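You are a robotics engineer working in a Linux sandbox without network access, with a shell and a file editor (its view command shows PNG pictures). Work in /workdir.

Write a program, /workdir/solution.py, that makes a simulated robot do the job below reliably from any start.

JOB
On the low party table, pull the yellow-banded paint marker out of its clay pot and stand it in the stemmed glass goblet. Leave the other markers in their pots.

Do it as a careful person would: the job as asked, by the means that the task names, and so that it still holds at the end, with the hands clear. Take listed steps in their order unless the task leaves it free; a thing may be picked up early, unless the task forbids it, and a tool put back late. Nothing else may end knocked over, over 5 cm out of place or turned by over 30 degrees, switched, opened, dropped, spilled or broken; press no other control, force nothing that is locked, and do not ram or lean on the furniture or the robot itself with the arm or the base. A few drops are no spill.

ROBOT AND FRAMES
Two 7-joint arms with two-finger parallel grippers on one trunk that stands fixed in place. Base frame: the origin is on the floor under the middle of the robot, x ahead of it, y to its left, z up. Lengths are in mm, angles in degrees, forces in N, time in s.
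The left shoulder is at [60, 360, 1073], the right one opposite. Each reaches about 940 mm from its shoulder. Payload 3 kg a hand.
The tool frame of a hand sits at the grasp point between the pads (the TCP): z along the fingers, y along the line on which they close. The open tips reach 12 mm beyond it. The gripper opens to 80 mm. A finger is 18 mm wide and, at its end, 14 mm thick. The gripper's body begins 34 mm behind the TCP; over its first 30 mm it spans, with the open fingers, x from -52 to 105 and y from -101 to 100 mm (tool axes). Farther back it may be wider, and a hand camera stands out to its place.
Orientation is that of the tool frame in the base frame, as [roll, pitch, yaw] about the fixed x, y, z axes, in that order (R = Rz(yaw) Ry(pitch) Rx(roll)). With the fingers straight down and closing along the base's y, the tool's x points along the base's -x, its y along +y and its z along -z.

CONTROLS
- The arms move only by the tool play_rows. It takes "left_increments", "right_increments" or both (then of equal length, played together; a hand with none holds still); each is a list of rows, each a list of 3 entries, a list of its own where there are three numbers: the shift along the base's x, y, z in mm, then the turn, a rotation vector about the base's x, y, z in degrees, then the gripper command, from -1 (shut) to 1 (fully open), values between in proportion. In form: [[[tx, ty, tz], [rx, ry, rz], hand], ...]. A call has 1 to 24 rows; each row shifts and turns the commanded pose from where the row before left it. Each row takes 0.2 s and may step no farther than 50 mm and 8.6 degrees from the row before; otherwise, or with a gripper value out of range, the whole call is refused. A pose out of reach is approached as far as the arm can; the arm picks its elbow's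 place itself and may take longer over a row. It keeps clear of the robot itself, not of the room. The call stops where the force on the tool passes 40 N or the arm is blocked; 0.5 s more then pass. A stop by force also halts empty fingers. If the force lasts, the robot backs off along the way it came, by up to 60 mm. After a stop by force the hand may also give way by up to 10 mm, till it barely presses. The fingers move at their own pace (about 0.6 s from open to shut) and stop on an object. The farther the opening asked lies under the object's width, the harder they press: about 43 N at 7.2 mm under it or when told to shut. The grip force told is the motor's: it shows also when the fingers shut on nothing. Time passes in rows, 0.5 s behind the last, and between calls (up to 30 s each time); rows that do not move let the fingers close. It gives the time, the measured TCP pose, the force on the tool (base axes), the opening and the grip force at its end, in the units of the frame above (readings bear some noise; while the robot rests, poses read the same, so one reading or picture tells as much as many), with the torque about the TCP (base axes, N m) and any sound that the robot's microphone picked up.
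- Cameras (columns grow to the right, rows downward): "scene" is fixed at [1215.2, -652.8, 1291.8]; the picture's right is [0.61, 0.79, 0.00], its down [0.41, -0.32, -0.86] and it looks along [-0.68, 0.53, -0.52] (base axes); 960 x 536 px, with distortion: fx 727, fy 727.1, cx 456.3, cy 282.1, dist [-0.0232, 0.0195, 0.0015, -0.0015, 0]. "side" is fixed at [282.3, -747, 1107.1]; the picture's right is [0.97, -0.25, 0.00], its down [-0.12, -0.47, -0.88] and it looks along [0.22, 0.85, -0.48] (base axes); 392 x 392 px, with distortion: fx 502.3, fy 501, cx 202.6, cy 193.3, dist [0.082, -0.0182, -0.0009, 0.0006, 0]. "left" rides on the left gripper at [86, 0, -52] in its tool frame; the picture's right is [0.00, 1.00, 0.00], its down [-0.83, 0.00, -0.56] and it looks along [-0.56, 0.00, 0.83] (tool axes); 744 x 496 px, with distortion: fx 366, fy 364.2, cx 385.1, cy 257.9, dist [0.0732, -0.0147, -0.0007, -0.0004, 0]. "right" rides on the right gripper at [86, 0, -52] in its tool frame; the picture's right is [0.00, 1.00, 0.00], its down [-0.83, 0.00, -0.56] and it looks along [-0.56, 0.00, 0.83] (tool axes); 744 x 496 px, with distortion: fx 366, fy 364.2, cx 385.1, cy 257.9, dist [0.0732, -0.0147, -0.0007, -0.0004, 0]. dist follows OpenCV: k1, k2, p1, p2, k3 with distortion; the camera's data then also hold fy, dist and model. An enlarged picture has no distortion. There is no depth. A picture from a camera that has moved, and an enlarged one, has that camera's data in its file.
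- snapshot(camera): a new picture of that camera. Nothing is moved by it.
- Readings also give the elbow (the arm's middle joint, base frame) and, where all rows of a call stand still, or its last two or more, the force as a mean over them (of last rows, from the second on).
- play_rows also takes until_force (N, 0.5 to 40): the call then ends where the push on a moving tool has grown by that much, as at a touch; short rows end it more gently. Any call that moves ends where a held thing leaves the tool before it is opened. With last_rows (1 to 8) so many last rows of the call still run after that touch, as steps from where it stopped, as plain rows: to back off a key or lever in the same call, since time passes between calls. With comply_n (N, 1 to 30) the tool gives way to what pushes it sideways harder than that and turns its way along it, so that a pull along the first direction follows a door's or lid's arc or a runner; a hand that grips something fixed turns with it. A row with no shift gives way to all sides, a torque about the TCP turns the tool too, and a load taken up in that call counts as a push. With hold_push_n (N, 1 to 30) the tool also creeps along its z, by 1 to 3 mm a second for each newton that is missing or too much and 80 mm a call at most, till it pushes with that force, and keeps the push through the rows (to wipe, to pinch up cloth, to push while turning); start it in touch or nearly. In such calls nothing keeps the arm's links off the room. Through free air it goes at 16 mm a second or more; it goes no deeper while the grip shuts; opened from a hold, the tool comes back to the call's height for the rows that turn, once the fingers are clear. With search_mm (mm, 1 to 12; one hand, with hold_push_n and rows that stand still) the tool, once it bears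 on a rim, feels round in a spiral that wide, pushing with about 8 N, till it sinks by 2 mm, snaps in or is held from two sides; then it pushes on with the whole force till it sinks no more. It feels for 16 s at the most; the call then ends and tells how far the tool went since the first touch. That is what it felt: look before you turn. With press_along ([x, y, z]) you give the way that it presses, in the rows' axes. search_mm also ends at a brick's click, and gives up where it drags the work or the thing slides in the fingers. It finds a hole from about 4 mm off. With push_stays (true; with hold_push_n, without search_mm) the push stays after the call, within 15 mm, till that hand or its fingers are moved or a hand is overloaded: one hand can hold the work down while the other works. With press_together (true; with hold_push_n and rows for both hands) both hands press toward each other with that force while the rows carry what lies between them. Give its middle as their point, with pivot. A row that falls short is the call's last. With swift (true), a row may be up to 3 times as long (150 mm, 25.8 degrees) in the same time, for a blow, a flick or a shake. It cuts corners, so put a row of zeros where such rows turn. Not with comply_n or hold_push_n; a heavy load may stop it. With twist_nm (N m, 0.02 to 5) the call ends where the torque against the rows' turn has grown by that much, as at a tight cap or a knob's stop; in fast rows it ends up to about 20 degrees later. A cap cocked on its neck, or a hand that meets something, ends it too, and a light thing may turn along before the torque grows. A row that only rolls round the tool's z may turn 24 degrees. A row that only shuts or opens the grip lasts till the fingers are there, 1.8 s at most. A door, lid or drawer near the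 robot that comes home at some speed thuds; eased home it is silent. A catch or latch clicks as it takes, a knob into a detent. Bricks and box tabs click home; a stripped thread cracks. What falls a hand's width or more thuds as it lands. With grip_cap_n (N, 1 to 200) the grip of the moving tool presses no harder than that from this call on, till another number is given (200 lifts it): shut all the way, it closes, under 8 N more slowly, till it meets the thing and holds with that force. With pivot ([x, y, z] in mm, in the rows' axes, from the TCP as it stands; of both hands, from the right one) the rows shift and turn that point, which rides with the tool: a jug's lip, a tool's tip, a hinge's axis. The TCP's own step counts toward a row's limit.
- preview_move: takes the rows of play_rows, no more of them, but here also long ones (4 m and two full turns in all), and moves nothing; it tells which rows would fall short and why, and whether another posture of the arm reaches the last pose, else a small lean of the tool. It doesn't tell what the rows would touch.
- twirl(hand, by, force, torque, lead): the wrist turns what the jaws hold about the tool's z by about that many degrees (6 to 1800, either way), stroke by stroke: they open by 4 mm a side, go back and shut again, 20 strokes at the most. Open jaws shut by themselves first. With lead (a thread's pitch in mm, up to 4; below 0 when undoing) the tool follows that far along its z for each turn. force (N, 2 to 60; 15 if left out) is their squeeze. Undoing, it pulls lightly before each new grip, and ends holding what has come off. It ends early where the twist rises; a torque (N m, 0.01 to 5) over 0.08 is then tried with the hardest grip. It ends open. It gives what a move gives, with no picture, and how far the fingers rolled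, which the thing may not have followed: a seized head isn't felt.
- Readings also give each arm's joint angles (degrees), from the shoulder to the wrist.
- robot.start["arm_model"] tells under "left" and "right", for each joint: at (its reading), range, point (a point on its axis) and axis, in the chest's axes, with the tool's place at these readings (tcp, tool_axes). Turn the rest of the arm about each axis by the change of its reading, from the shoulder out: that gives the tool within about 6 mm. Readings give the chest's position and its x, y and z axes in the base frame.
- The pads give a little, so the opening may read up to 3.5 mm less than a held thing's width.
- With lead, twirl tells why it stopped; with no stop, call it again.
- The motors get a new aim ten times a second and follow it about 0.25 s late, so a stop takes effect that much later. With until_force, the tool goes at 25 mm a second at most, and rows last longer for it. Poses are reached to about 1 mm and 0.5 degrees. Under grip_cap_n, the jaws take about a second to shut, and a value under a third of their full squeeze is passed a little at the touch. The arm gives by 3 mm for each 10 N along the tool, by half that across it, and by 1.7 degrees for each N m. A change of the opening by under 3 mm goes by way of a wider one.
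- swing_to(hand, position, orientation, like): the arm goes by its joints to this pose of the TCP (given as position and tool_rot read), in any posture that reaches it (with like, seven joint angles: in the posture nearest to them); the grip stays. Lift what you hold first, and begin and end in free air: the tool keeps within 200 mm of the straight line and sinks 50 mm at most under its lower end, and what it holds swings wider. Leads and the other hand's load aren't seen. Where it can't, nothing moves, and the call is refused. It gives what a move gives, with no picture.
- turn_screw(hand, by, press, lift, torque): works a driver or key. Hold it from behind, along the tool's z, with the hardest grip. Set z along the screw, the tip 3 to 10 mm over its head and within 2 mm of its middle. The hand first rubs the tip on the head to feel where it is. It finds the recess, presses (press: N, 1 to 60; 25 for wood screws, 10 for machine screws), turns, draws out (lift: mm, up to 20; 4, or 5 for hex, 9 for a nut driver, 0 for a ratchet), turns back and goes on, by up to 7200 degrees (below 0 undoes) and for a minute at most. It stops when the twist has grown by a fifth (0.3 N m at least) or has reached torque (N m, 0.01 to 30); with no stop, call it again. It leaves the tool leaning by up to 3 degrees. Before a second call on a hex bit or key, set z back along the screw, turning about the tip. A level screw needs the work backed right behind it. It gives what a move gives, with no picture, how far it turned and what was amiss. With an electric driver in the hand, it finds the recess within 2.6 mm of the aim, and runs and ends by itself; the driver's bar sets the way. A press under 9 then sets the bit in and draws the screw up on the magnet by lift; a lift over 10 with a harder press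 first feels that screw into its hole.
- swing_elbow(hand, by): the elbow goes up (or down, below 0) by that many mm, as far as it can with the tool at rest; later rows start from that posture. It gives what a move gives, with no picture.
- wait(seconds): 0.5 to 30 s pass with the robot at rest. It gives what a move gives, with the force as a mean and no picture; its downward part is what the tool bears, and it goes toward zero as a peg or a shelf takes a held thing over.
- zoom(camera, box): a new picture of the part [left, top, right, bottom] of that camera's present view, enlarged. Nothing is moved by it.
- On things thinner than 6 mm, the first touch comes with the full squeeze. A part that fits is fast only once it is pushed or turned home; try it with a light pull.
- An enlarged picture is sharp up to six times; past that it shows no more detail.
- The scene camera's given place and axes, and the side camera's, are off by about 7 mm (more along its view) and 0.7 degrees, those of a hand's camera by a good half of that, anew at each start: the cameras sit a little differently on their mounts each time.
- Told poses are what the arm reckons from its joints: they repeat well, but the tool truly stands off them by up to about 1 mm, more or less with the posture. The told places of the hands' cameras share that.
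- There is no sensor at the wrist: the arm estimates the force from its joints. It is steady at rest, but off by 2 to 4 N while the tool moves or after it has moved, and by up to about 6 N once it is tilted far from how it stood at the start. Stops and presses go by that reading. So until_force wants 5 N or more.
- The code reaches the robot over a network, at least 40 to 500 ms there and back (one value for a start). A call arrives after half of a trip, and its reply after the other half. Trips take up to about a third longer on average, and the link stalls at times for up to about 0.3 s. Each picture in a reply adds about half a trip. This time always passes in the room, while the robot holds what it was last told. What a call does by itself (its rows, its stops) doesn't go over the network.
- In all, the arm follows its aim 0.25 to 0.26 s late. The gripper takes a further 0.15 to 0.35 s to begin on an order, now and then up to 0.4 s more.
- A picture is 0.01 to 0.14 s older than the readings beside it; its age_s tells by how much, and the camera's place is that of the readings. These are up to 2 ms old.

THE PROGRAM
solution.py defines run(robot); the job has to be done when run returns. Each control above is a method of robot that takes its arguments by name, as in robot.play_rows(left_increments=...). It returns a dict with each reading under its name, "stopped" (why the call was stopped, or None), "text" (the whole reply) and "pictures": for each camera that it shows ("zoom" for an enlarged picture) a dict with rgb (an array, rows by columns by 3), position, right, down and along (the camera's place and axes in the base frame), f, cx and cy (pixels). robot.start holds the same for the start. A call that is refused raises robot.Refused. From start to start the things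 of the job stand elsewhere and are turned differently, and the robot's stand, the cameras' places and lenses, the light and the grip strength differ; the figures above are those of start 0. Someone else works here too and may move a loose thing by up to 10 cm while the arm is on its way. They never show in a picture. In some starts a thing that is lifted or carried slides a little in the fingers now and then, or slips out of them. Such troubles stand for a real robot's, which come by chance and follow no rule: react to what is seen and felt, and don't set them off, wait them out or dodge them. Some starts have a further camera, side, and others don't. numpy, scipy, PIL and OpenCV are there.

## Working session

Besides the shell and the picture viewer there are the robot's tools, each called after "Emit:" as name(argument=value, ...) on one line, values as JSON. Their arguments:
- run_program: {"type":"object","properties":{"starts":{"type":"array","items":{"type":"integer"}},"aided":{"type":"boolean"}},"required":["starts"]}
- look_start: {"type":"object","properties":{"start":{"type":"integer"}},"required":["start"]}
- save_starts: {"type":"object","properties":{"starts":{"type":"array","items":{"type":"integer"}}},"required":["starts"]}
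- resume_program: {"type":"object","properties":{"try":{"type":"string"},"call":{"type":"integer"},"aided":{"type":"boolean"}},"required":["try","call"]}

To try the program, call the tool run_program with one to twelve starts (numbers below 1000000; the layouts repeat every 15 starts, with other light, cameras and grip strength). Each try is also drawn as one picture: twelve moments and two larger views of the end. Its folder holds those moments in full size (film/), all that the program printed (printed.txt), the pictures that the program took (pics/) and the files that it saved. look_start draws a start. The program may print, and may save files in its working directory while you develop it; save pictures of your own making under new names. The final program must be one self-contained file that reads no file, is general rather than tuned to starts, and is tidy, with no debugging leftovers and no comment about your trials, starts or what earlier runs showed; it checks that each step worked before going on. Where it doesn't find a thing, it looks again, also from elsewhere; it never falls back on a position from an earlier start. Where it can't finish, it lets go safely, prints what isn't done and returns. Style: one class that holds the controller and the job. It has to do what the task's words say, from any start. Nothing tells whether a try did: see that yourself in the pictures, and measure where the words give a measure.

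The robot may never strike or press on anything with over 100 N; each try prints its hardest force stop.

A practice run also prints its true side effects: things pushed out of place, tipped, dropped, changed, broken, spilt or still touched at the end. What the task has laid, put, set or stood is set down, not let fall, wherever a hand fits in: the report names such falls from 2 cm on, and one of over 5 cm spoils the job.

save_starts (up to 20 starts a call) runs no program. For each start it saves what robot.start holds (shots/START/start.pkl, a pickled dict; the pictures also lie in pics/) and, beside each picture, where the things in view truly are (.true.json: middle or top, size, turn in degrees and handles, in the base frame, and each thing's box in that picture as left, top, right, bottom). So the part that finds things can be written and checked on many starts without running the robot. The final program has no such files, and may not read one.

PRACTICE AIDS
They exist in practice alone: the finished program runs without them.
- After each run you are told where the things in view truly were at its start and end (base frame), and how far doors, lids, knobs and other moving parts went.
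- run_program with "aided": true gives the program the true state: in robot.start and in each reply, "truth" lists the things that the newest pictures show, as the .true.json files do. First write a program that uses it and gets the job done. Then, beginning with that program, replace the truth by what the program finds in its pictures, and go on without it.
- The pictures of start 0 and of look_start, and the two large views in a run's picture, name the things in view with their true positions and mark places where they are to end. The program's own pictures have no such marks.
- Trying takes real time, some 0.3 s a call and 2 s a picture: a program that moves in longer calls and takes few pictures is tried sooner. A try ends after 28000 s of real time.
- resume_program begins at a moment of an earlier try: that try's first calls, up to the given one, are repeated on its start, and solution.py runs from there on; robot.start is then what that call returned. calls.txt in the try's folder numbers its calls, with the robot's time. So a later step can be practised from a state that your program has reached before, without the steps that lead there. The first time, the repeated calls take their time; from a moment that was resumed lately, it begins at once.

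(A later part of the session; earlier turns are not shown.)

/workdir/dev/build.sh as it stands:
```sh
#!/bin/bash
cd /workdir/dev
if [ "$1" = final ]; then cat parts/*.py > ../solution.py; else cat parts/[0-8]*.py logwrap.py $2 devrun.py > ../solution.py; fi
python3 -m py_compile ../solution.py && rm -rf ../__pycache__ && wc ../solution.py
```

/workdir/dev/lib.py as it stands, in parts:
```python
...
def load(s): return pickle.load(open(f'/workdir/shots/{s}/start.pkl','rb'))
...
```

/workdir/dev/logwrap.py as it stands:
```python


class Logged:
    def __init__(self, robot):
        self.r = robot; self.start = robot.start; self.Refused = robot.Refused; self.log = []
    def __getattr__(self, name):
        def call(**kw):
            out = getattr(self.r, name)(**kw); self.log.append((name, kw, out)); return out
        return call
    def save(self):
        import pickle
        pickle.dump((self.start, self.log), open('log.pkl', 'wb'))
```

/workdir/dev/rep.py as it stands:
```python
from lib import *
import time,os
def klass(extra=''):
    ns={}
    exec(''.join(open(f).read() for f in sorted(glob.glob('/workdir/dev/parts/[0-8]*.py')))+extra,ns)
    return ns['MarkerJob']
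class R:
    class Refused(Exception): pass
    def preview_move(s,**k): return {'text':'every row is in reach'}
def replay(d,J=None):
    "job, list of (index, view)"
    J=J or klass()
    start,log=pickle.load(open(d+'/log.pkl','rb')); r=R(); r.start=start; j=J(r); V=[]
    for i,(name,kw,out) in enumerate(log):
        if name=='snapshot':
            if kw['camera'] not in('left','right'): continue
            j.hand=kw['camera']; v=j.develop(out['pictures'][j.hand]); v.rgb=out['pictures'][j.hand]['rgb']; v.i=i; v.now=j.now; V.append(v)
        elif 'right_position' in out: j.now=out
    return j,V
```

View /workdir/dev/a.png

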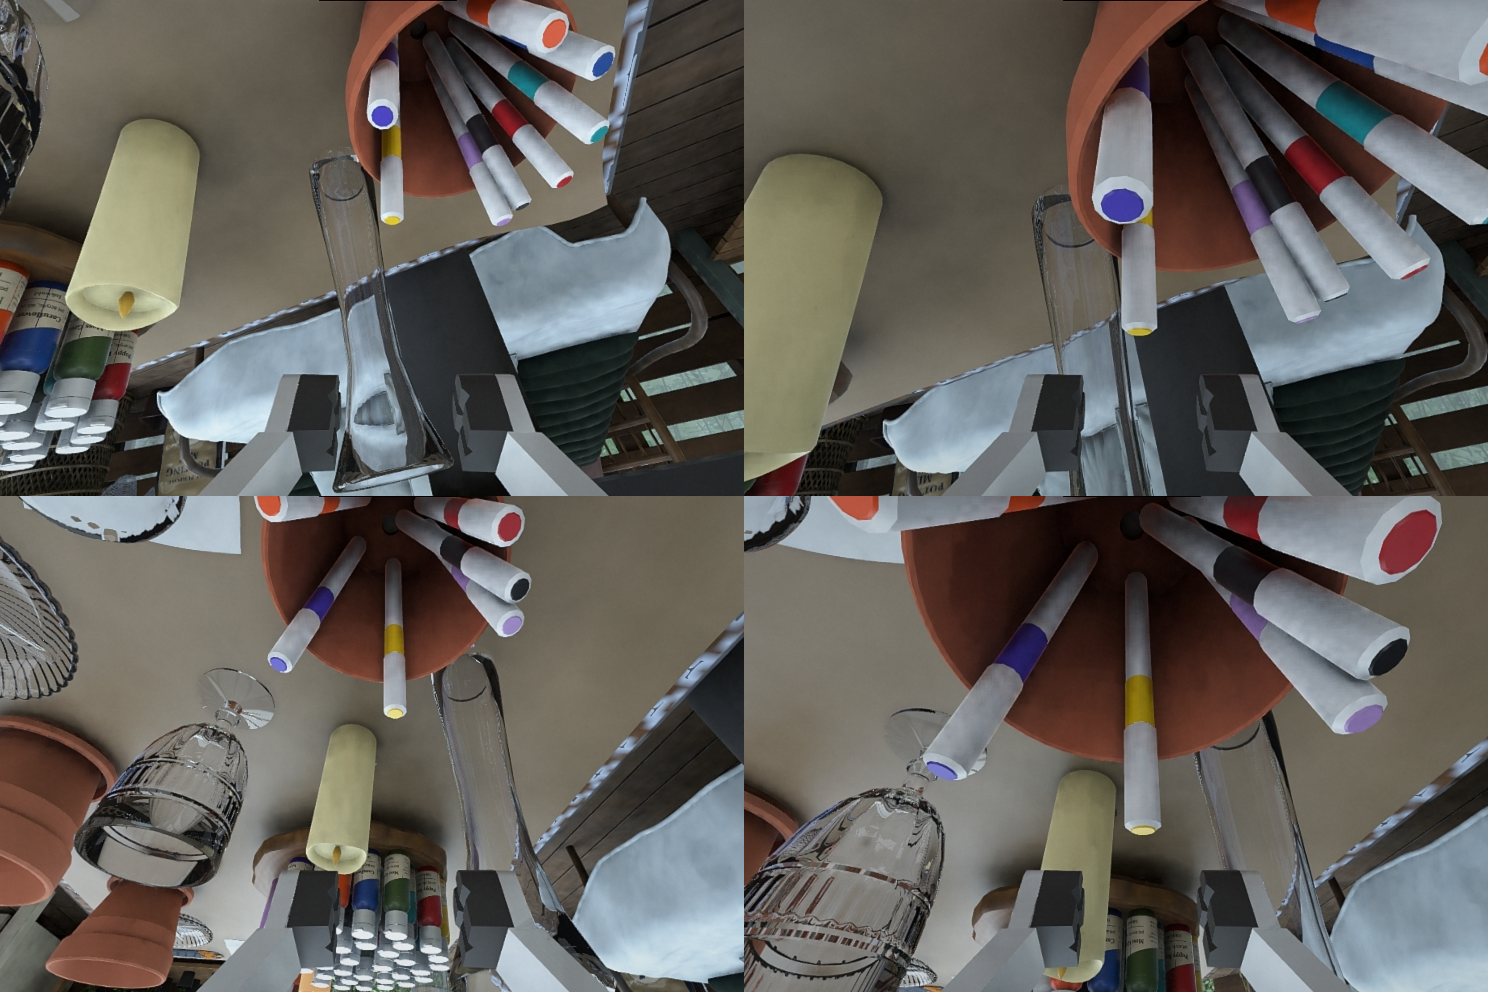

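```bash
cd /workdir; python3 - <<'E'
import json,glob
for s in ('10','5','1'):
    seen={}
    for f in glob.glob(f'/workdir/shots/{s}/pics/*.true.json'):
        for t in json.load(open(f))['things']:
            if 'marker' in t['name'] or 'clay pot' in t['name']: seen[t['name']]=t['centre']
    print(s,seen)
from PIL import Image
import os
d='runs/016_start255010/pics/'
fs=sorted(f for f in os.listdir(d) if f.endswith('right.png'))
print(fs)
ims=[Image.open(d+f).convert('RGB') for f in (fs[1],fs[-6],fs[7],fs[8],fs[9],fs[10])]
W,H=ims[0].size
s=Image.new('RGB',(2*W,3*H))
for i,m in enumerate(ims): s.paste(m,((i%2)*W,(i//2)*H))
s.save('dev/a.png')
E
```

```text
10 {'yellow-banded paint marker': [461.0, -65.0, 474.0]}
5 {'yellow-banded paint marker': [461.0, -65.0, 474.0]}
1 {'yellow-banded paint marker': [461.0, -65.0, 474.0]}
['000_right.png', '009_right.png', '012_right.png', '016_right.png', '019_right.png', '023_right.png', '026_right.png', '035_right.png', '037_right.png', '042_right.png', '047_right.png', '063_right.png', '067_right.png', '070_right.png', '073_right.png', '077_right.png', '080_right.png']
```

View /workdir/dev/a.png

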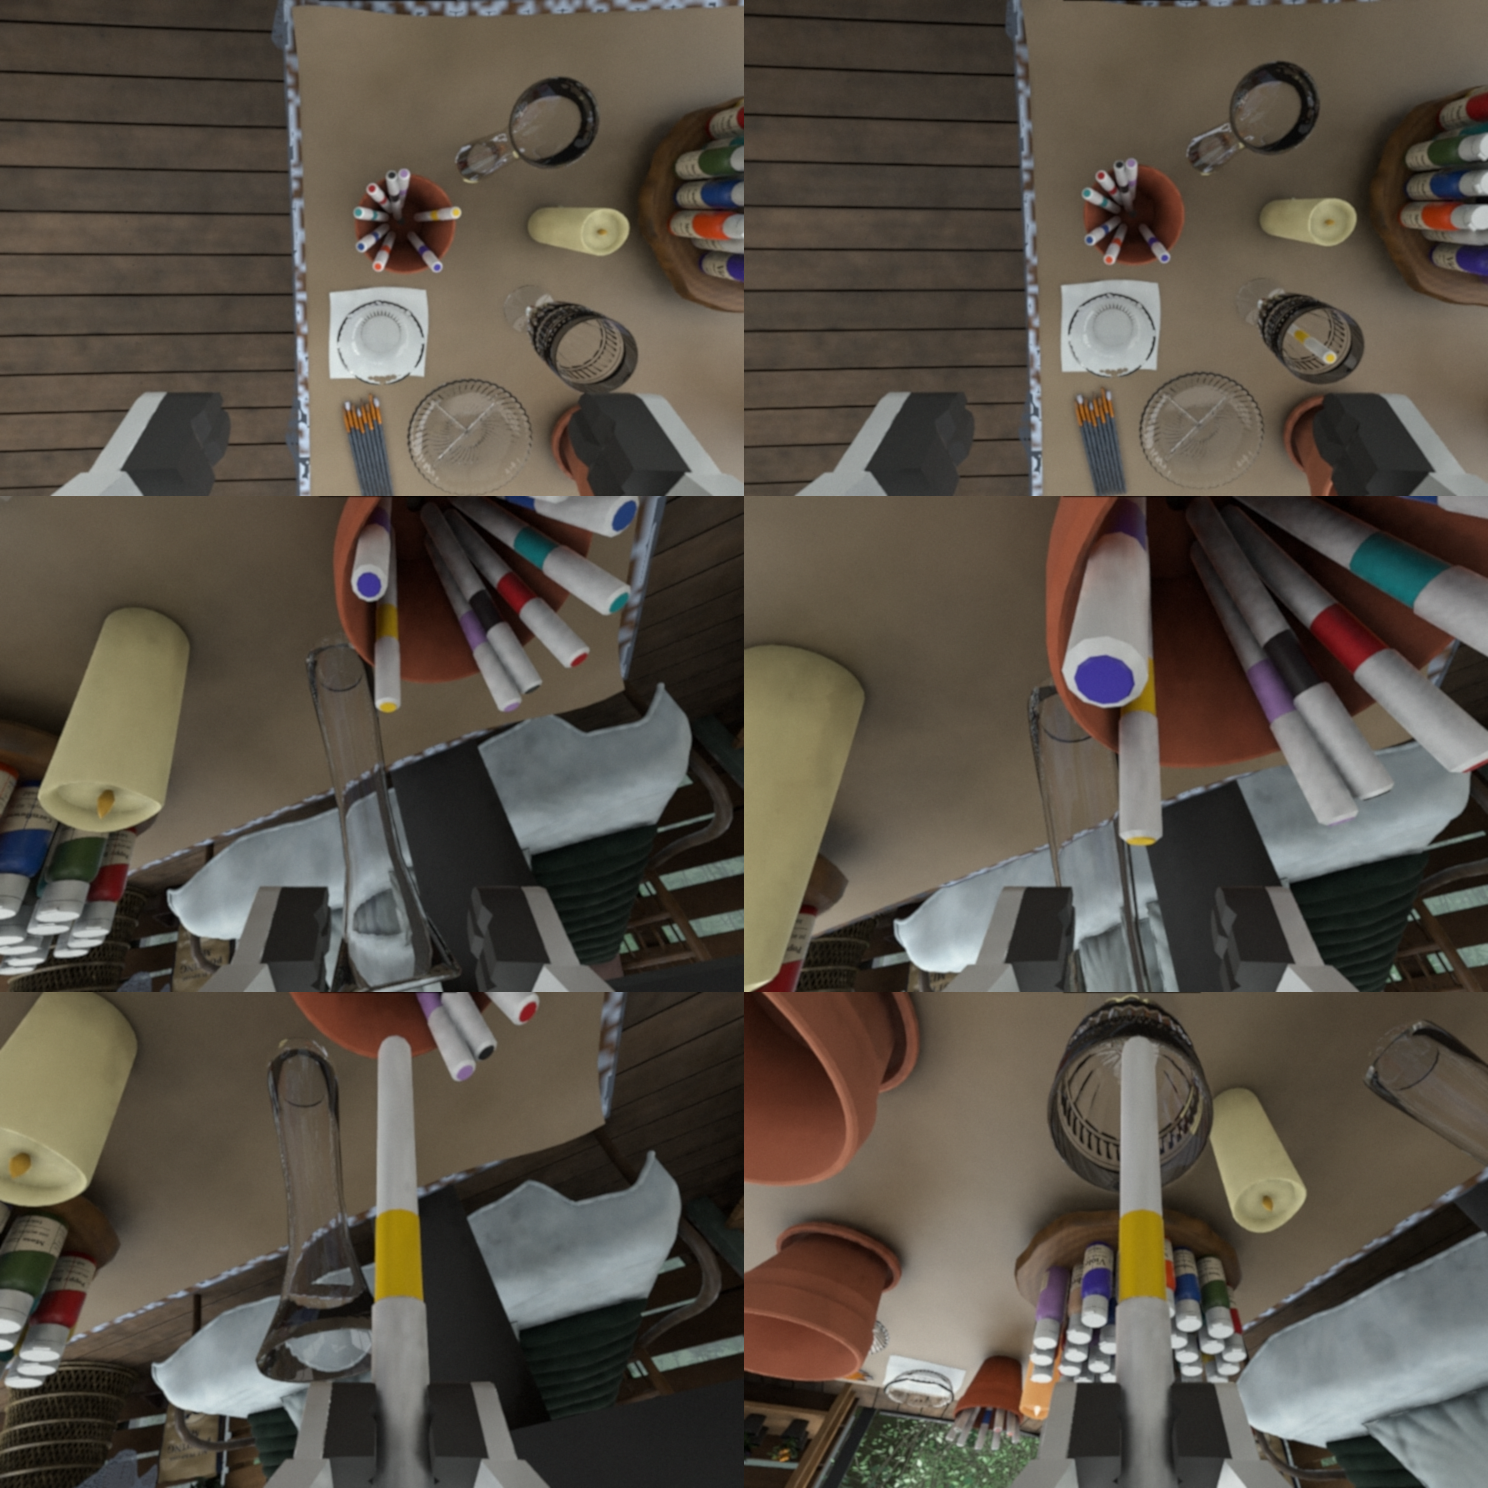

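```bash
cd /workdir/dev && cat hook_left.py; cat > hook_moved.py <<'E'


class Hooked(MarkerJob):
    "stale beliefs: the marker, then the goblet, is not where the survey saw it"
    stale_marker = stale_rim = True
    def map_room(self, views):
        super().map_room(views)
        n = int(self.robot.start['right_position'][0] * 10) % 3
        self.off = np.array([(60, -40, 0), (18, -14, 0), (30, -85, 0)][n], float)
        if self.stale_marker:
            self.stale_marker = False
            print('test: marker belief shifted by', self.off)
            self.marker.top = self.marker.top + self.off
            for v in views:
                v.origin = v.origin + self.off
    def pick(self, grasp, views):
        super().pick(grasp, views)
        if self.stale_rim:
            self.stale_rim = False
            print('test: goblet belief shifted by', self.off)
            self.rim = self.rim + self.off
E
./build.sh dev hook_moved.py
```

```text
class Hooked(MarkerJob):
    "development only: pretends once that the goblet is out of the right hand's reach"
    once = False
    def plan_standing(self, held, angles, way):
        if not self.once and not way:
            self.once = True
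            return None
        return super().plan_standing(held, angles, way)
  878  5296 46719 ../solution.py
```

Emit:
run_program(starts=[3,7,13,14], aided=true)

```text
start 3: the program ran to its end; ended at 162 s after 117 calls; force stops 0; side effects: none; picture: runs/017_start3/film.png
truly, at the start (base frame, mm): yellow-banded paint marker middle [461.0, -65.0, 474.0], turned 89.0 degrees; glass goblet middle [599.0, 75.0, 490.0], turned 47.0 degrees; flip lid middle [525.0, 303.0, 548.0], turned to -0.0 degrees (shut 0.0, open 150.0); flip lid middle [524.0, 341.0, 548.0], turned to -0.0 degrees (shut 0.0, open 150.0); flip lid middle [551.0, 369.0, 548.0], turned to -0.0 degrees (shut 0.0, open 150.0); flip lid middle [490.0, 289.0, 548.0], turned to -0.0 degrees (shut 0.0, open 150.0); flip lid middle [473.0, 257.0, 548.0], turned to -0.0 degrees (shut 0.0, open 150.0); flip lid middle [483.0, 344.0, 548.0], turned to -0.0 degrees (shut 0.0, open 150.0); flip lid middle [510.0, 380.0, 548.0], turned to -0.0 degrees (shut 0.0, open 150.0); flip lid middle [540.0, 408.0, 548.0], turned to -0.0 degrees (shut 0.0, open 150.0); flip lid middle [457.0, 318.0, 548.0], turned to -0.0 degrees (shut 0.0, open 150.0); flip lid middle [437.0, 261.0, 548.0], turned to -0.0 degrees (shut 0.0, open 150.0); flip lid middle [428.0, 297.0, 548.0], turned to -0.0 degrees (shut 0.0, open 150.0); flip lid middle [474.0, 392.0, 548.0], turned to -0.0 degrees (shut 0.0, open 150.0); flip lid middle [500.0, 417.0, 548.0], turned to -0.0 degrees (shut 0.0, open 150.0); paint bottle middle [525.0, 303.0, 497.0], turned 47.0 degrees
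truly, at the end (base frame, mm): yellow-banded paint marker middle [600.0, 73.0, 532.0], turned 46.0 degrees; glass goblet middle [599.0, 75.0, 490.0], turned 47.0 degrees; carnation posy middle [407.0, 643.0, 603.0], turned 90.0 degrees; glass bud vase middle [386.0, 1.0, 526.0], turned 90.0 degrees; purple-banded paint marker middle [505.0, -79.0, 474.0], turned 91.0 degrees; pink-banded paint marker middle [430.0, -107.0, 474.0], turned 90.0 degrees; black-banded paint marker middle [440.0, -115.0, 472.0], turned 94.0 degrees; red-banded paint marker middle [442.0, -131.0, 474.0], turned 91.0 degrees; orange-banded paint marker middle [504.0, -127.0, 475.0], turned 89.0 degrees; teal-banded paint marker middle [461.0, -142.0, 474.0], turned 91.0 degrees; blue-banded paint marker middle [487.0, -141.0, 474.0], turned 88.0 degrees; flameless candle middle [478.0, 110.0, 473.0], turned -120.0 degrees; flip lid middle [473.0, 257.0, 548.0], turned to -0.0 degrees (shut 0.0, open 150.0); flip lid middle [400.0, 255.0, 548.0], turned to -0.0 degrees (shut 0.0, open 150.0); flip lid middle [437.0, 261.0, 548.0], turned to -0.0 degrees (shut 0.0, open 150.0); medium clay pot middle [472.0, -103.0, 453.0], turned 126.0 degrees
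truly, parts that move: flip lid turns from 0 (shut) to 150 (open) degrees: -0 at the start, -0 to -0 on the way, -0 at the end; flip lid turns from 0 (shut) to 150 (open) degrees: -0 at the start, -0 to -0 on the way, -0 at the end; flip lid turns from 0 (shut) to 150 (open) degrees: -0 at the start, -0 to -0 on the way, -0 at the end; flip lid turns from 0 (shut) to 150 (open) degrees: -0 at the start, -0 to -0 on the way, -0 at the end; flip lid turns from 0 (shut) to 150 (open) degrees: -0 at the start, -0 to -0 on the way, -0 at the end; flip lid turns from 0 (shut) to 150 (open) degrees: -0 at the start, -0 to -0 on the way, -0 at the end; flip lid turns from 0 (shut) to 150 (open) degrees: -0 at the start, -0 to -0 on the way, -0 at the end; flip lid turns from 0 (shut) to 150 (open) degrees: -0 at the start, -0 to -0 on the way, -0 at the end
test: marker belief shifted by [ 18. -14.   0.]
Setback: from close by, the marker is not seen in its place.
test: goblet belief shifted by [ 18. -14.   0.]
Setback: the goblet is not where it was seen.
The yellow-banded marker stands in the goblet.

start 7: the program ran to its end; ended at 176 s after 139 calls; force stops 0; side effects: none; picture: runs/017_start7/film.png
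truly, at the start (base frame, mm): yellow-banded paint marker middle [511.0, -14.0, 474.0], turned 89.0 degrees; glass goblet middle [641.0, 117.0, 490.0], turned -96.0 degrees; flip lid middle [523.0, 307.0, 548.0], turned to -0.0 degrees (shut 0.0, open 150.0); flip lid middle [487.0, 311.0, 548.0], turned to -0.0 degrees (shut 0.0, open 150.0); flip lid middle [450.0, 305.0, 548.0], turned to -0.0 degrees (shut 0.0, open 150.0); flip lid middle [540.0, 339.0, 548.0], turned to -0.0 degrees (shut 0.0, open 150.0); flip lid middle [478.0, 347.0, 548.0], turned to -0.0 degrees (shut 0.0, open 150.0); flip lid middle [436.0, 336.0, 548.0], turned to -0.0 degrees (shut 0.0, open 150.0); flip lid middle [507.0, 368.0, 548.0], turned to -0.0 degrees (shut 0.0, open 150.0); flip lid middle [575.0, 353.0, 548.0], turned to -0.0 degrees (shut 0.0, open 150.0); flip lid middle [402.0, 338.0, 548.0], turned to -0.0 degrees (shut 0.0, open 150.0); flip lid middle [448.0, 368.0, 548.0], turned to -0.0 degrees (shut 0.0, open 150.0); flip lid middle [533.0, 394.0, 548.0], turned to -0.0 degrees (shut 0.0, open 150.0); flip lid middle [574.0, 391.0, 548.0], turned to -0.0 degrees (shut 0.0, open 150.0); flip lid middle [386.0, 367.0, 548.0], turned to -0.0 degrees (shut 0.0, open 150.0); flip lid middle [422.0, 393.0, 548.0], turned to -0.0 degrees (shut 0.0, open 150.0)
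truly, at the end (base frame, mm): yellow-banded paint marker middle [639.0, 112.0, 532.0], turned 60.0 degrees; glass goblet middle [641.0, 117.0, 490.0], turned -96.0 degrees; carnation posy middle [457.0, 693.0, 603.0], turned 90.0 degrees; glass bud vase middle [436.0, 51.0, 526.0], turned 90.0 degrees; purple-banded paint marker middle [555.0, -29.0, 474.0], turned 91.0 degrees; pink-banded paint marker middle [480.0, -57.0, 474.0], turned 90.0 degrees; black-banded paint marker middle [490.0, -65.0, 472.0], turned 94.0 degrees; red-banded paint marker middle [492.0, -81.0, 474.0], turned 91.0 degrees; orange-banded paint marker middle [554.0, -77.0, 475.0], turned 89.0 degrees; teal-banded paint marker middle [511.0, -92.0, 474.0], turned 91.0 degrees; blue-banded paint marker middle [537.0, -91.0, 474.0], turned 88.0 degrees; flameless candle middle [527.0, 160.0, 473.0], turned -120.0 degrees; flip lid middle [492.0, 541.0, 548.0], turned to -0.0 degrees (shut 0.0, open 150.0); flip lid middle [450.0, 305.0, 548.0], turned to -0.0 degrees (shut 0.0, open 150.0); flip lid middle [523.0, 307.0, 548.0], turned to -0.0 degrees (shut 0.0, open 150.0); flip lid middle [458.0, 534.0, 548.0], turned to -0.0 degrees (shut 0.0, open 150.0)
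truly, parts that move: flip lid turns from 0 (shut) to 150 (open) degrees: -0 at the start, -0 to -0 on the way, -0 at the end; flip lid turns from 0 (shut) to 150 (open) degrees: -0 at the start, -0 to -0 on the way, -0 at the end; flip lid turns from 0 (shut) to 150 (open) degrees: -0 at the start, -0 to -0 on the way, -0 at the end; flip lid turns from 0 (shut) to 150 (open) degrees: -0 at the start, -0 to -0 on the way, -0 at the end; flip lid turns from 0 (shut) to 150 (open) degrees: -0 at the start, -0 to -0 on the way, -0 at the end; flip lid turns from 0 (shut) to 150 (open) degrees: -0 at the start, -0 to -0 on the way, -0 at the end; flip lid turns from 0 (shut) to 150 (open) degrees: -0 at the start, -0 to -0 on the way, -0 at the end; flip lid turns from 0 (shut) to 150 (open) degrees: -0 at the start, -0 to -0 on the way, -0 at the end
test: marker belief shifted by [ 30. -85.   0.]
Setback: no grasp was found that leaves room and is in reach.
Setback: no grasp was found that leaves room and is in reach.
test: goblet belief shifted by [ 30. -85.   0.]
Setback: the goblet is not where it was seen.
The yellow-banded marker stands in the goblet.

start 13: the program ran to its end; ended at 166 s after 117 calls; force stops 0; side effects: none; picture: runs/017_start13/film.png
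truly, at the start (base frame, mm): yellow-banded paint marker middle [461.0, -65.0, 474.0], turned 89.0 degrees; glass goblet middle [592.0, 80.0, 490.0], turned -41.0 degrees; flip lid middle [525.0, 303.0, 548.0], turned to -0.0 degrees (shut 0.0, open 150.0); flip lid middle [473.0, 257.0, 548.0], turned to -0.0 degrees (shut 0.0, open 150.0); flip lid middle [490.0, 289.0, 548.0], turned to -0.0 degrees (shut 0.0, open 150.0); flip lid middle [437.0, 261.0, 548.0], turned to -0.0 degrees (shut 0.0, open 150.0); flip lid middle [524.0, 341.0, 548.0], turned to -0.0 degrees (shut 0.0, open 150.0); flip lid middle [457.0, 318.0, 548.0], turned to -0.0 degrees (shut 0.0, open 150.0); flip lid middle [551.0, 369.0, 548.0], turned to -0.0 degrees (shut 0.0, open 150.0); flip lid middle [483.0, 344.0, 548.0], turned to -0.0 degrees (shut 0.0, open 150.0); flip lid middle [428.0, 297.0, 548.0], turned to -0.0 degrees (shut 0.0, open 150.0); flip lid middle [400.0, 255.0, 548.0], turned to -0.0 degrees (shut 0.0, open 150.0); flip lid middle [510.0, 380.0, 548.0], turned to -0.0 degrees (shut 0.0, open 150.0); flip lid middle [386.0, 286.0, 548.0], turned to -0.0 degrees (shut 0.0, open 150.0); paint bottle middle [525.0, 303.0, 497.0], turned 47.0 degrees; paint bottle middle [473.0, 258.0, 497.0], turned 47.0 degrees
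truly, at the end (base frame, mm): yellow-banded paint marker middle [593.0, 76.0, 532.0], turned 45.0 degrees; glass goblet middle [592.0, 80.0, 490.0], turned -41.0 degrees; carnation posy middle [407.0, 643.0, 603.0], turned 90.0 degrees; glass bud vase middle [386.0, 1.0, 526.0], turned 90.0 degrees; purple-banded paint marker middle [505.0, -79.0, 474.0], turned 91.0 degrees; pink-banded paint marker middle [430.0, -107.0, 474.0], turned 90.0 degrees; black-banded paint marker middle [440.0, -115.0, 472.0], turned 94.0 degrees; red-banded paint marker middle [441.0, -131.0, 474.0], turned 91.0 degrees; orange-banded paint marker middle [505.0, -126.0, 475.0], turned 89.0 degrees; teal-banded paint marker middle [457.0, -142.0, 474.0], turned 92.0 degrees; blue-banded paint marker middle [488.0, -140.0, 474.0], turned 88.0 degrees; flameless candle middle [478.0, 110.0, 473.0], turned -120.0 degrees; flip lid middle [473.0, 257.0, 548.0], turned to -0.0 degrees (shut 0.0, open 150.0); flip lid middle [400.0, 255.0, 548.0], turned to -0.0 degrees (shut 0.0, open 150.0); flip lid middle [437.0, 261.0, 548.0], turned to -0.0 degrees (shut 0.0, open 150.0); medium clay pot middle [471.0, -103.0, 453.0], turned 126.0 degrees
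truly, parts that move: flip lid turns from 0 (shut) to 150 (open) degrees: -0 at the start, -0 to -0 on the way, -0 at the end; flip lid turns from 0 (shut) to 150 (open) degrees: -0 at the start, -0 to -0 on the way, -0 at the end; flip lid turns from 0 (shut) to 150 (open) degrees: -0 at the start, -0 to -0 on the way, -0 at the end; flip lid turns from 0 (shut) to 150 (open) degrees: -0 at the start, -0 to -0 on the way, -0 at the end; flip lid turns from 0 (shut) to 150 (open) degrees: -0 at the start, -0 to -0 on the way, -0 at the end; flip lid turns from 0 (shut) to 150 (open) degrees: -0 at the start, -0 to -0 on the way, -0 at the end; flip lid turns from 0 (shut) to 150 (open) degrees: -0 at the start, -0 to -0 on the way, -0 at the end; flip lid turns from 0 (shut) to 150 (open) degrees: -0 at the start, -0 to -0 on the way, -0 at the end
test: marker belief shifted by [ 18. -14.   0.]
Setback: from close by, the marker is not seen in its place.
test: goblet belief shifted by [ 18. -14.   0.]
Setback: the goblet is not where it was seen.
The yellow-banded marker stands in the goblet.

start 14: the program ran to its end; ended at 153 s after 118 calls; force stops 0; side effects: none; picture: runs/017_start14/film.png
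truly, at the start (base frame, mm): yellow-banded paint marker middle [461.0, -65.0, 474.0], turned 89.0 degrees; glass goblet middle [569.0, 62.0, 490.0], turned -91.0 degrees; flip lid middle [525.0, 303.0, 548.0], turned to -0.0 degrees (shut 0.0, open 150.0); flip lid middle [473.0, 257.0, 548.0], turned to -0.0 degrees (shut 0.0, open 150.0); flip lid middle [490.0, 289.0, 548.0], turned to -0.0 degrees (shut 0.0, open 150.0); flip lid middle [524.0, 341.0, 548.0], turned to -0.0 degrees (shut 0.0, open 150.0); flip lid middle [437.0, 261.0, 548.0], turned to -0.0 degrees (shut 0.0, open 150.0); flip lid middle [551.0, 369.0, 548.0], turned to -0.0 degrees (shut 0.0, open 150.0); flip lid middle [457.0, 318.0, 548.0], turned to -0.0 degrees (shut 0.0, open 150.0); flip lid middle [483.0, 344.0, 548.0], turned to -0.0 degrees (shut 0.0, open 150.0); flip lid middle [429.0, 297.0, 548.0], turned to -0.0 degrees (shut 0.0, open 150.0); flip lid middle [400.0, 255.0, 548.0], turned to -0.0 degrees (shut 0.0, open 150.0); flip lid middle [510.0, 380.0, 548.0], turned to -0.0 degrees (shut 0.0, open 150.0); paint bottle middle [525.0, 303.0, 497.0], turned 47.0 degrees; paint bottle middle [473.0, 257.0, 497.0], turned 47.0 degrees; flip lid middle [540.0, 407.0, 548.0], turned to -0.0 degrees (shut 0.0, open 150.0)
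truly, at the end (base frame, mm): yellow-banded paint marker middle [569.0, 61.0, 532.0], turned 164.0 degrees; glass goblet middle [569.0, 62.0, 490.0], turned -91.0 degrees; carnation posy middle [408.0, 643.0, 603.0], turned 90.0 degrees; glass bud vase middle [386.0, 1.0, 526.0], turned 90.0 degrees; pink-banded paint marker middle [430.0, -107.0, 474.0], turned 90.0 degrees; purple-banded paint marker middle [505.0, -79.0, 474.0], turned 91.0 degrees; black-banded paint marker middle [440.0, -115.0, 472.0], turned 94.0 degrees; red-banded paint marker middle [442.0, -131.0, 474.0], turned 91.0 degrees; teal-banded paint marker middle [460.0, -143.0, 474.0], turned 91.0 degrees; orange-banded paint marker middle [504.0, -127.0, 475.0], turned 89.0 degrees; blue-banded paint marker middle [487.0, -141.0, 474.0], turned 88.0 degrees; flameless candle middle [478.0, 110.0, 473.0], turned -120.0 degrees; flip lid middle [400.0, 255.0, 548.0], turned to -0.0 degrees (shut 0.0, open 150.0); flip lid middle [473.0, 257.0, 548.0], turned to -0.0 degrees (shut 0.0, open 150.0); medium clay pot middle [471.0, -104.0, 453.0], turned 126.0 degrees; flip lid middle [437.0, 261.0, 548.0], turned to -0.0 degrees (shut 0.0, open 150.0)
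truly, parts that move: flip lid turns from 0 (shut) to 150 (open) degrees: -0 at the start, -0 to -0 on the way, -0 at the end; flip lid turns from 0 (shut) to 150 (open) degrees: -0 at the start, -0 to -0 on the way, -0 at the end; flip lid turns from 0 (shut) to 150 (open) degrees: -0 at the start, -0 to -0 on the way, -0 at the end; flip lid turns from 0 (shut) to 150 (open) degrees: -0 at the start, -0 to -0 on the way, -0 at the end; flip lid turns from 0 (shut) to 150 (open) degrees: -0 at the start, -0 to -0 on the way, -0 at the end; flip lid turns from 0 (shut) to 150 (open) degrees: -0 at the start, -0 to -0 on the way, -0 at the end; flip lid turns from 0 (shut) to 150 (open) degrees: -0 at the start, -0 to -0 on the way, -0 at the end; flip lid turns from 0 (shut) to 150 (open) degrees: -0 at the start, -0 to -0 on the way, -0 at the end
test: marker belief shifted by [ 18. -14.   0.]
Setback: from close by, the marker is not seen in its place.
test: goblet belief shifted by [ 18. -14.   0.]
Setback: the goblet is not where it was seen.
The yellow-banded marker stands in the goblet.
```

```bash
cd /workdir/dev; ./build.sh final; cmp ../solution.py solution_run016.py && echo same; for s in 13 3 14; do echo == $s; grep -E "plan_grasp|pick|aim_at" ../runs/017_start$s/notes.txt; done; cat > t25.py <<'E'
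from rep import *
from scipy.spatial.transform import Rotation
J=klass()
for s in (13,3,14):
    start,log=pickle.load(open(f'/workdir/runs/017_start{s}/log.pkl','rb'))
    prev={}
    for i,(name,kw,out) in enumerate(log):
        if name=='snapshot':
            cur={t['name']:np.array(t['centre']) for t in out.get('truth',[]) if 'marker' in t['name'] and 'yellow' not in t['name']}
            ch={k.split('-')[0]:(cur[k]-prev[k]).tolist() for k in cur if k in prev and np.abs(cur[k]-prev[k]).max()>0.5}
            if ch: print(s,i,'changed',ch)
            prev.update(cur)
        elif name=='play_rows' and out['right_position'][2]<720:
            print(s,i,out['time_s'],out['right_position'],out['right_tool_rot'],out['right_ft_force'],out['right_finger_gap'],out['stopped'])
E
python3 t25.py | cut -c1-200 | head -70
```

```text
  823  5034 44252 ../solution.py
same
== 13
25 t=18.2 plan_grasp (array([15]), (308, [-0.08, -0.03, -1.0]))
52 t=61.4 plan_grasp (array([30]), (325, [-0.36, 0.05, -0.93]))
57 t=83.2 aim_at_marker ([457.86, -48.71, 544.14], [0.06, -0.22, -0.97], [0.42, 0.43, 0.35, 0.31, 0.32, 0.34, 0.88])
59 t=85.7 aim_at_marker ([456.99, -48.31, 541.83], [0.05, -0.22, -0.97], [0.84, 0.81])
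63 t=93.5 pick [457.58, -50.69, 531.11]
== 3
25 t=17.4 plan_grasp (array([15]), (308, [-0.08, -0.03, -1.0]))
52 t=58.5 plan_grasp (array([30]), (323, [-0.35, 0.06, -0.93]))
57 t=79.8 aim_at_marker ([454.75, -49.01, 539.05], [0.07, -0.23, -0.97], [0.48, 0.54, 0.49, 0.32, 0.3, 0.32, 0.94])
59 t=81.9 aim_at_marker ([455.75, -49.41, 540.27], [0.06, -0.23, -0.97], [0.93, 0.9])
63 t=89.1 pick [456.44, -51.9, 529.57]
== 14
25 t=17.1 plan_grasp (array([20]), (306, [-0.14, 0.05, -0.99]))
52 t=53.5 plan_grasp (array([25]), (278, [0.01, 0.2, -0.98]))
57 t=74.3 aim_at_marker ([455.45, -48.35, 537.02], [0.07, -0.22, -0.97], [0.45, 0.52, 0.45, 0.35, 0.35, 0.35, 0.79])
59 t=76.5 aim_at_marker ([455.82, -50.44, 540.99], [0.07, -0.21, -0.97], [0.8, 0.82])
63 t=83.4 pick [456.58, -52.78, 530.27]
13 28 42.3 [487.9, -62.6, 666.3] [175.3, 2.1, -51.8] [0.2, -0.1, 1.2] 31.6 None
13 55 83.2 [509.6, -59.6, 656.3] [170.8, 19.1, -34.6] [0.0, 1.4, 0.6] 31.9 None
13 57 85.7 [475.9, -53.5, 575.2] [170.2, 20.1, -35.4] [0.5, 2.4, 0.7] 31.9 None
13 59 89.1 [457.6, -51.0, 530.8] [169.9, 20.6, -35.0] [0.2, 1.0, 1.2] 31.9 None
13 60 90.4 [457.7, -51.0, 531.0] [169.9, 20.6, -35.0] [0.3, 0.9, 1.4] 10.5 None
13 61 93.5 [457.5, -51.3, 706.4] [170.0, 20.4, -35.0] [0.0, 1.4, -0.1] 10.5 None
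13 62 changed {'red': [-1.0, 0.0, 0.0], 'orange': [1.0, 1.0, 0.0], 'teal': [-4.0, 0.0, 0.0], 'blue': [1.0, 1.0, 0.0]}
13 91 135.1 [595.0, 70.5, 619.7] [179.9, 33.9, -75.1] [-1.1, 1.5, 1.7] 10.5 None
13 92 136.0 [595.1, 70.9, 615.8] [179.9, 33.8, -75.1] [-0.6, 0.7, 1.5] 10.5 None
13 93 139.6 [595.9, 70.8, 591.0] [179.9, 33.8, -75.1] [-0.3, 2.4, 2.8] 10.5 stopped in row 14 (right hand): the force on the tool changed by as much as was asked; the commanded pose now lies on the ro
13 94 140.9 [595.5, 70.8, 591.0] [179.9, 33.9, -75.1] [0.3, 2.5, 0.8] 22.4 None
13 95 142.8 [595.1, 70.4, 650.6] [179.9, 33.8, -75.1] [-1.1, -0.3, 0.8] 22.4 None
3 28 39.8 [485.4, -63.5, 665.7] [175.3, 1.6, -52.8] [1.2, 1.9, -2.2] 32.1 None
3 55 79.8 [504.9, -61.5, 655.8] [170.5, 18.9, -37.6] [0.3, 2.0, -0.2] 31.7 None
3 57 81.9 [471.2, -54.6, 570.5] [170.4, 18.9, -37.1] [2.4, 1.5, -0.6] 31.7 None
3 59 84.8 [456.6, -51.9, 530.5] [170.8, 19.2, -37.2] [1.4, 0.9, -0.1] 31.7 None
3 60 86.1 [456.7, -51.9, 530.6] [170.8, 19.2, -37.2] [1.7, 1.0, -0.5] 10.4 None
3 61 89.1 [456.1, -51.7, 705.0] [170.8, 19.2, -37.2] [0.4, 0.4, -1.5] 10.4 None
3 91 132.5 [602.2, 65.4, 617.9] [-179.9, 33.5, -75.2] [1.0, 1.7, -0.9] 10.3 None
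3 92 133.3 [602.3, 65.2, 614.0] [-179.9, 33.5, -75.2] [1.6, 2.5, -0.4] 10.3 None
3 93 136.9 [602.3, 65.0, 589.5] [-179.8, 33.4, -75.1] [2.0, 1.6, -0.9] 10.3 stopped in row 15 (right hand): the force on the tool changed by as much as was asked; the commanded pose now lies on the ro
3 94 138.2 [601.5, 65.5, 589.7] [-179.8, 33.4, -75.2] [-0.5, 1.6, -1.4] 22.2 None
3 95 140.1 [601.9, 64.5, 648.7] [-179.9, 33.4, -75.2] [0.4, 1.2, -0.4] 22.2 None
14 28 37.5 [493.5, -72.8, 664.1] [175.3, 7.0, -54.0] [-1.0, -0.8, 2.2] 31.7 None
14 55 74.3 [453.6, -79.2, 661.5] [-177.9, 11.4, -81.7] [-1.3, -0.1, 2.8] 32.0 None
14 57 76.5 [456.3, -60.5, 570.6] [-177.8, 11.8, -81.7] [-1.4, 0.4, 2.0] 32.0 None
14 59 79.3 [455.7, -52.0, 530.2] [-177.3, 12.1, -81.5] [-1.0, -0.4, 1.0] 32.0 None
14 60 80.4 [456.4, -52.2, 530.2] [-177.3, 12.1, -81.5] [-1.0, -0.7, 0.7] 10.2 None
14 61 83.4 [456.4, -52.2, 705.4] [-177.3, 12.1, -81.5] [-2.3, 0.7, -0.3] 10.2 None
14 62 changed {'teal': [-1.0, 0.0, 0.0]}
14 92 123.4 [576.5, 58.5, 617.6] [-179.9, 28.7, -14.6] [0.0, -0.3, 2.0] 10.2 None
14 93 124.2 [577.1, 58.2, 612.9] [-179.9, 28.8, -14.6] [-1.9, -0.9, 2.5] 10.2 None
14 94 127.8 [577.4, 58.4, 589.4] [-179.9, 28.8, -15.0] [1.2, -1.3, 1.2] 10.2 stopped in row 15 (right hand): the force on the tool changed by as much as was asked; the commanded pose now lies on the r
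14 95 128.9 [576.9, 58.5, 589.3] [-179.9, 28.8, -15.1] [1.3, -0.4, 1.2] 22.4 None
14 96 130.7 [576.6, 58.5, 648.9] [-179.9, 28.7, -15.1] [-1.4, -0.6, -0.7] 22.4 None
```

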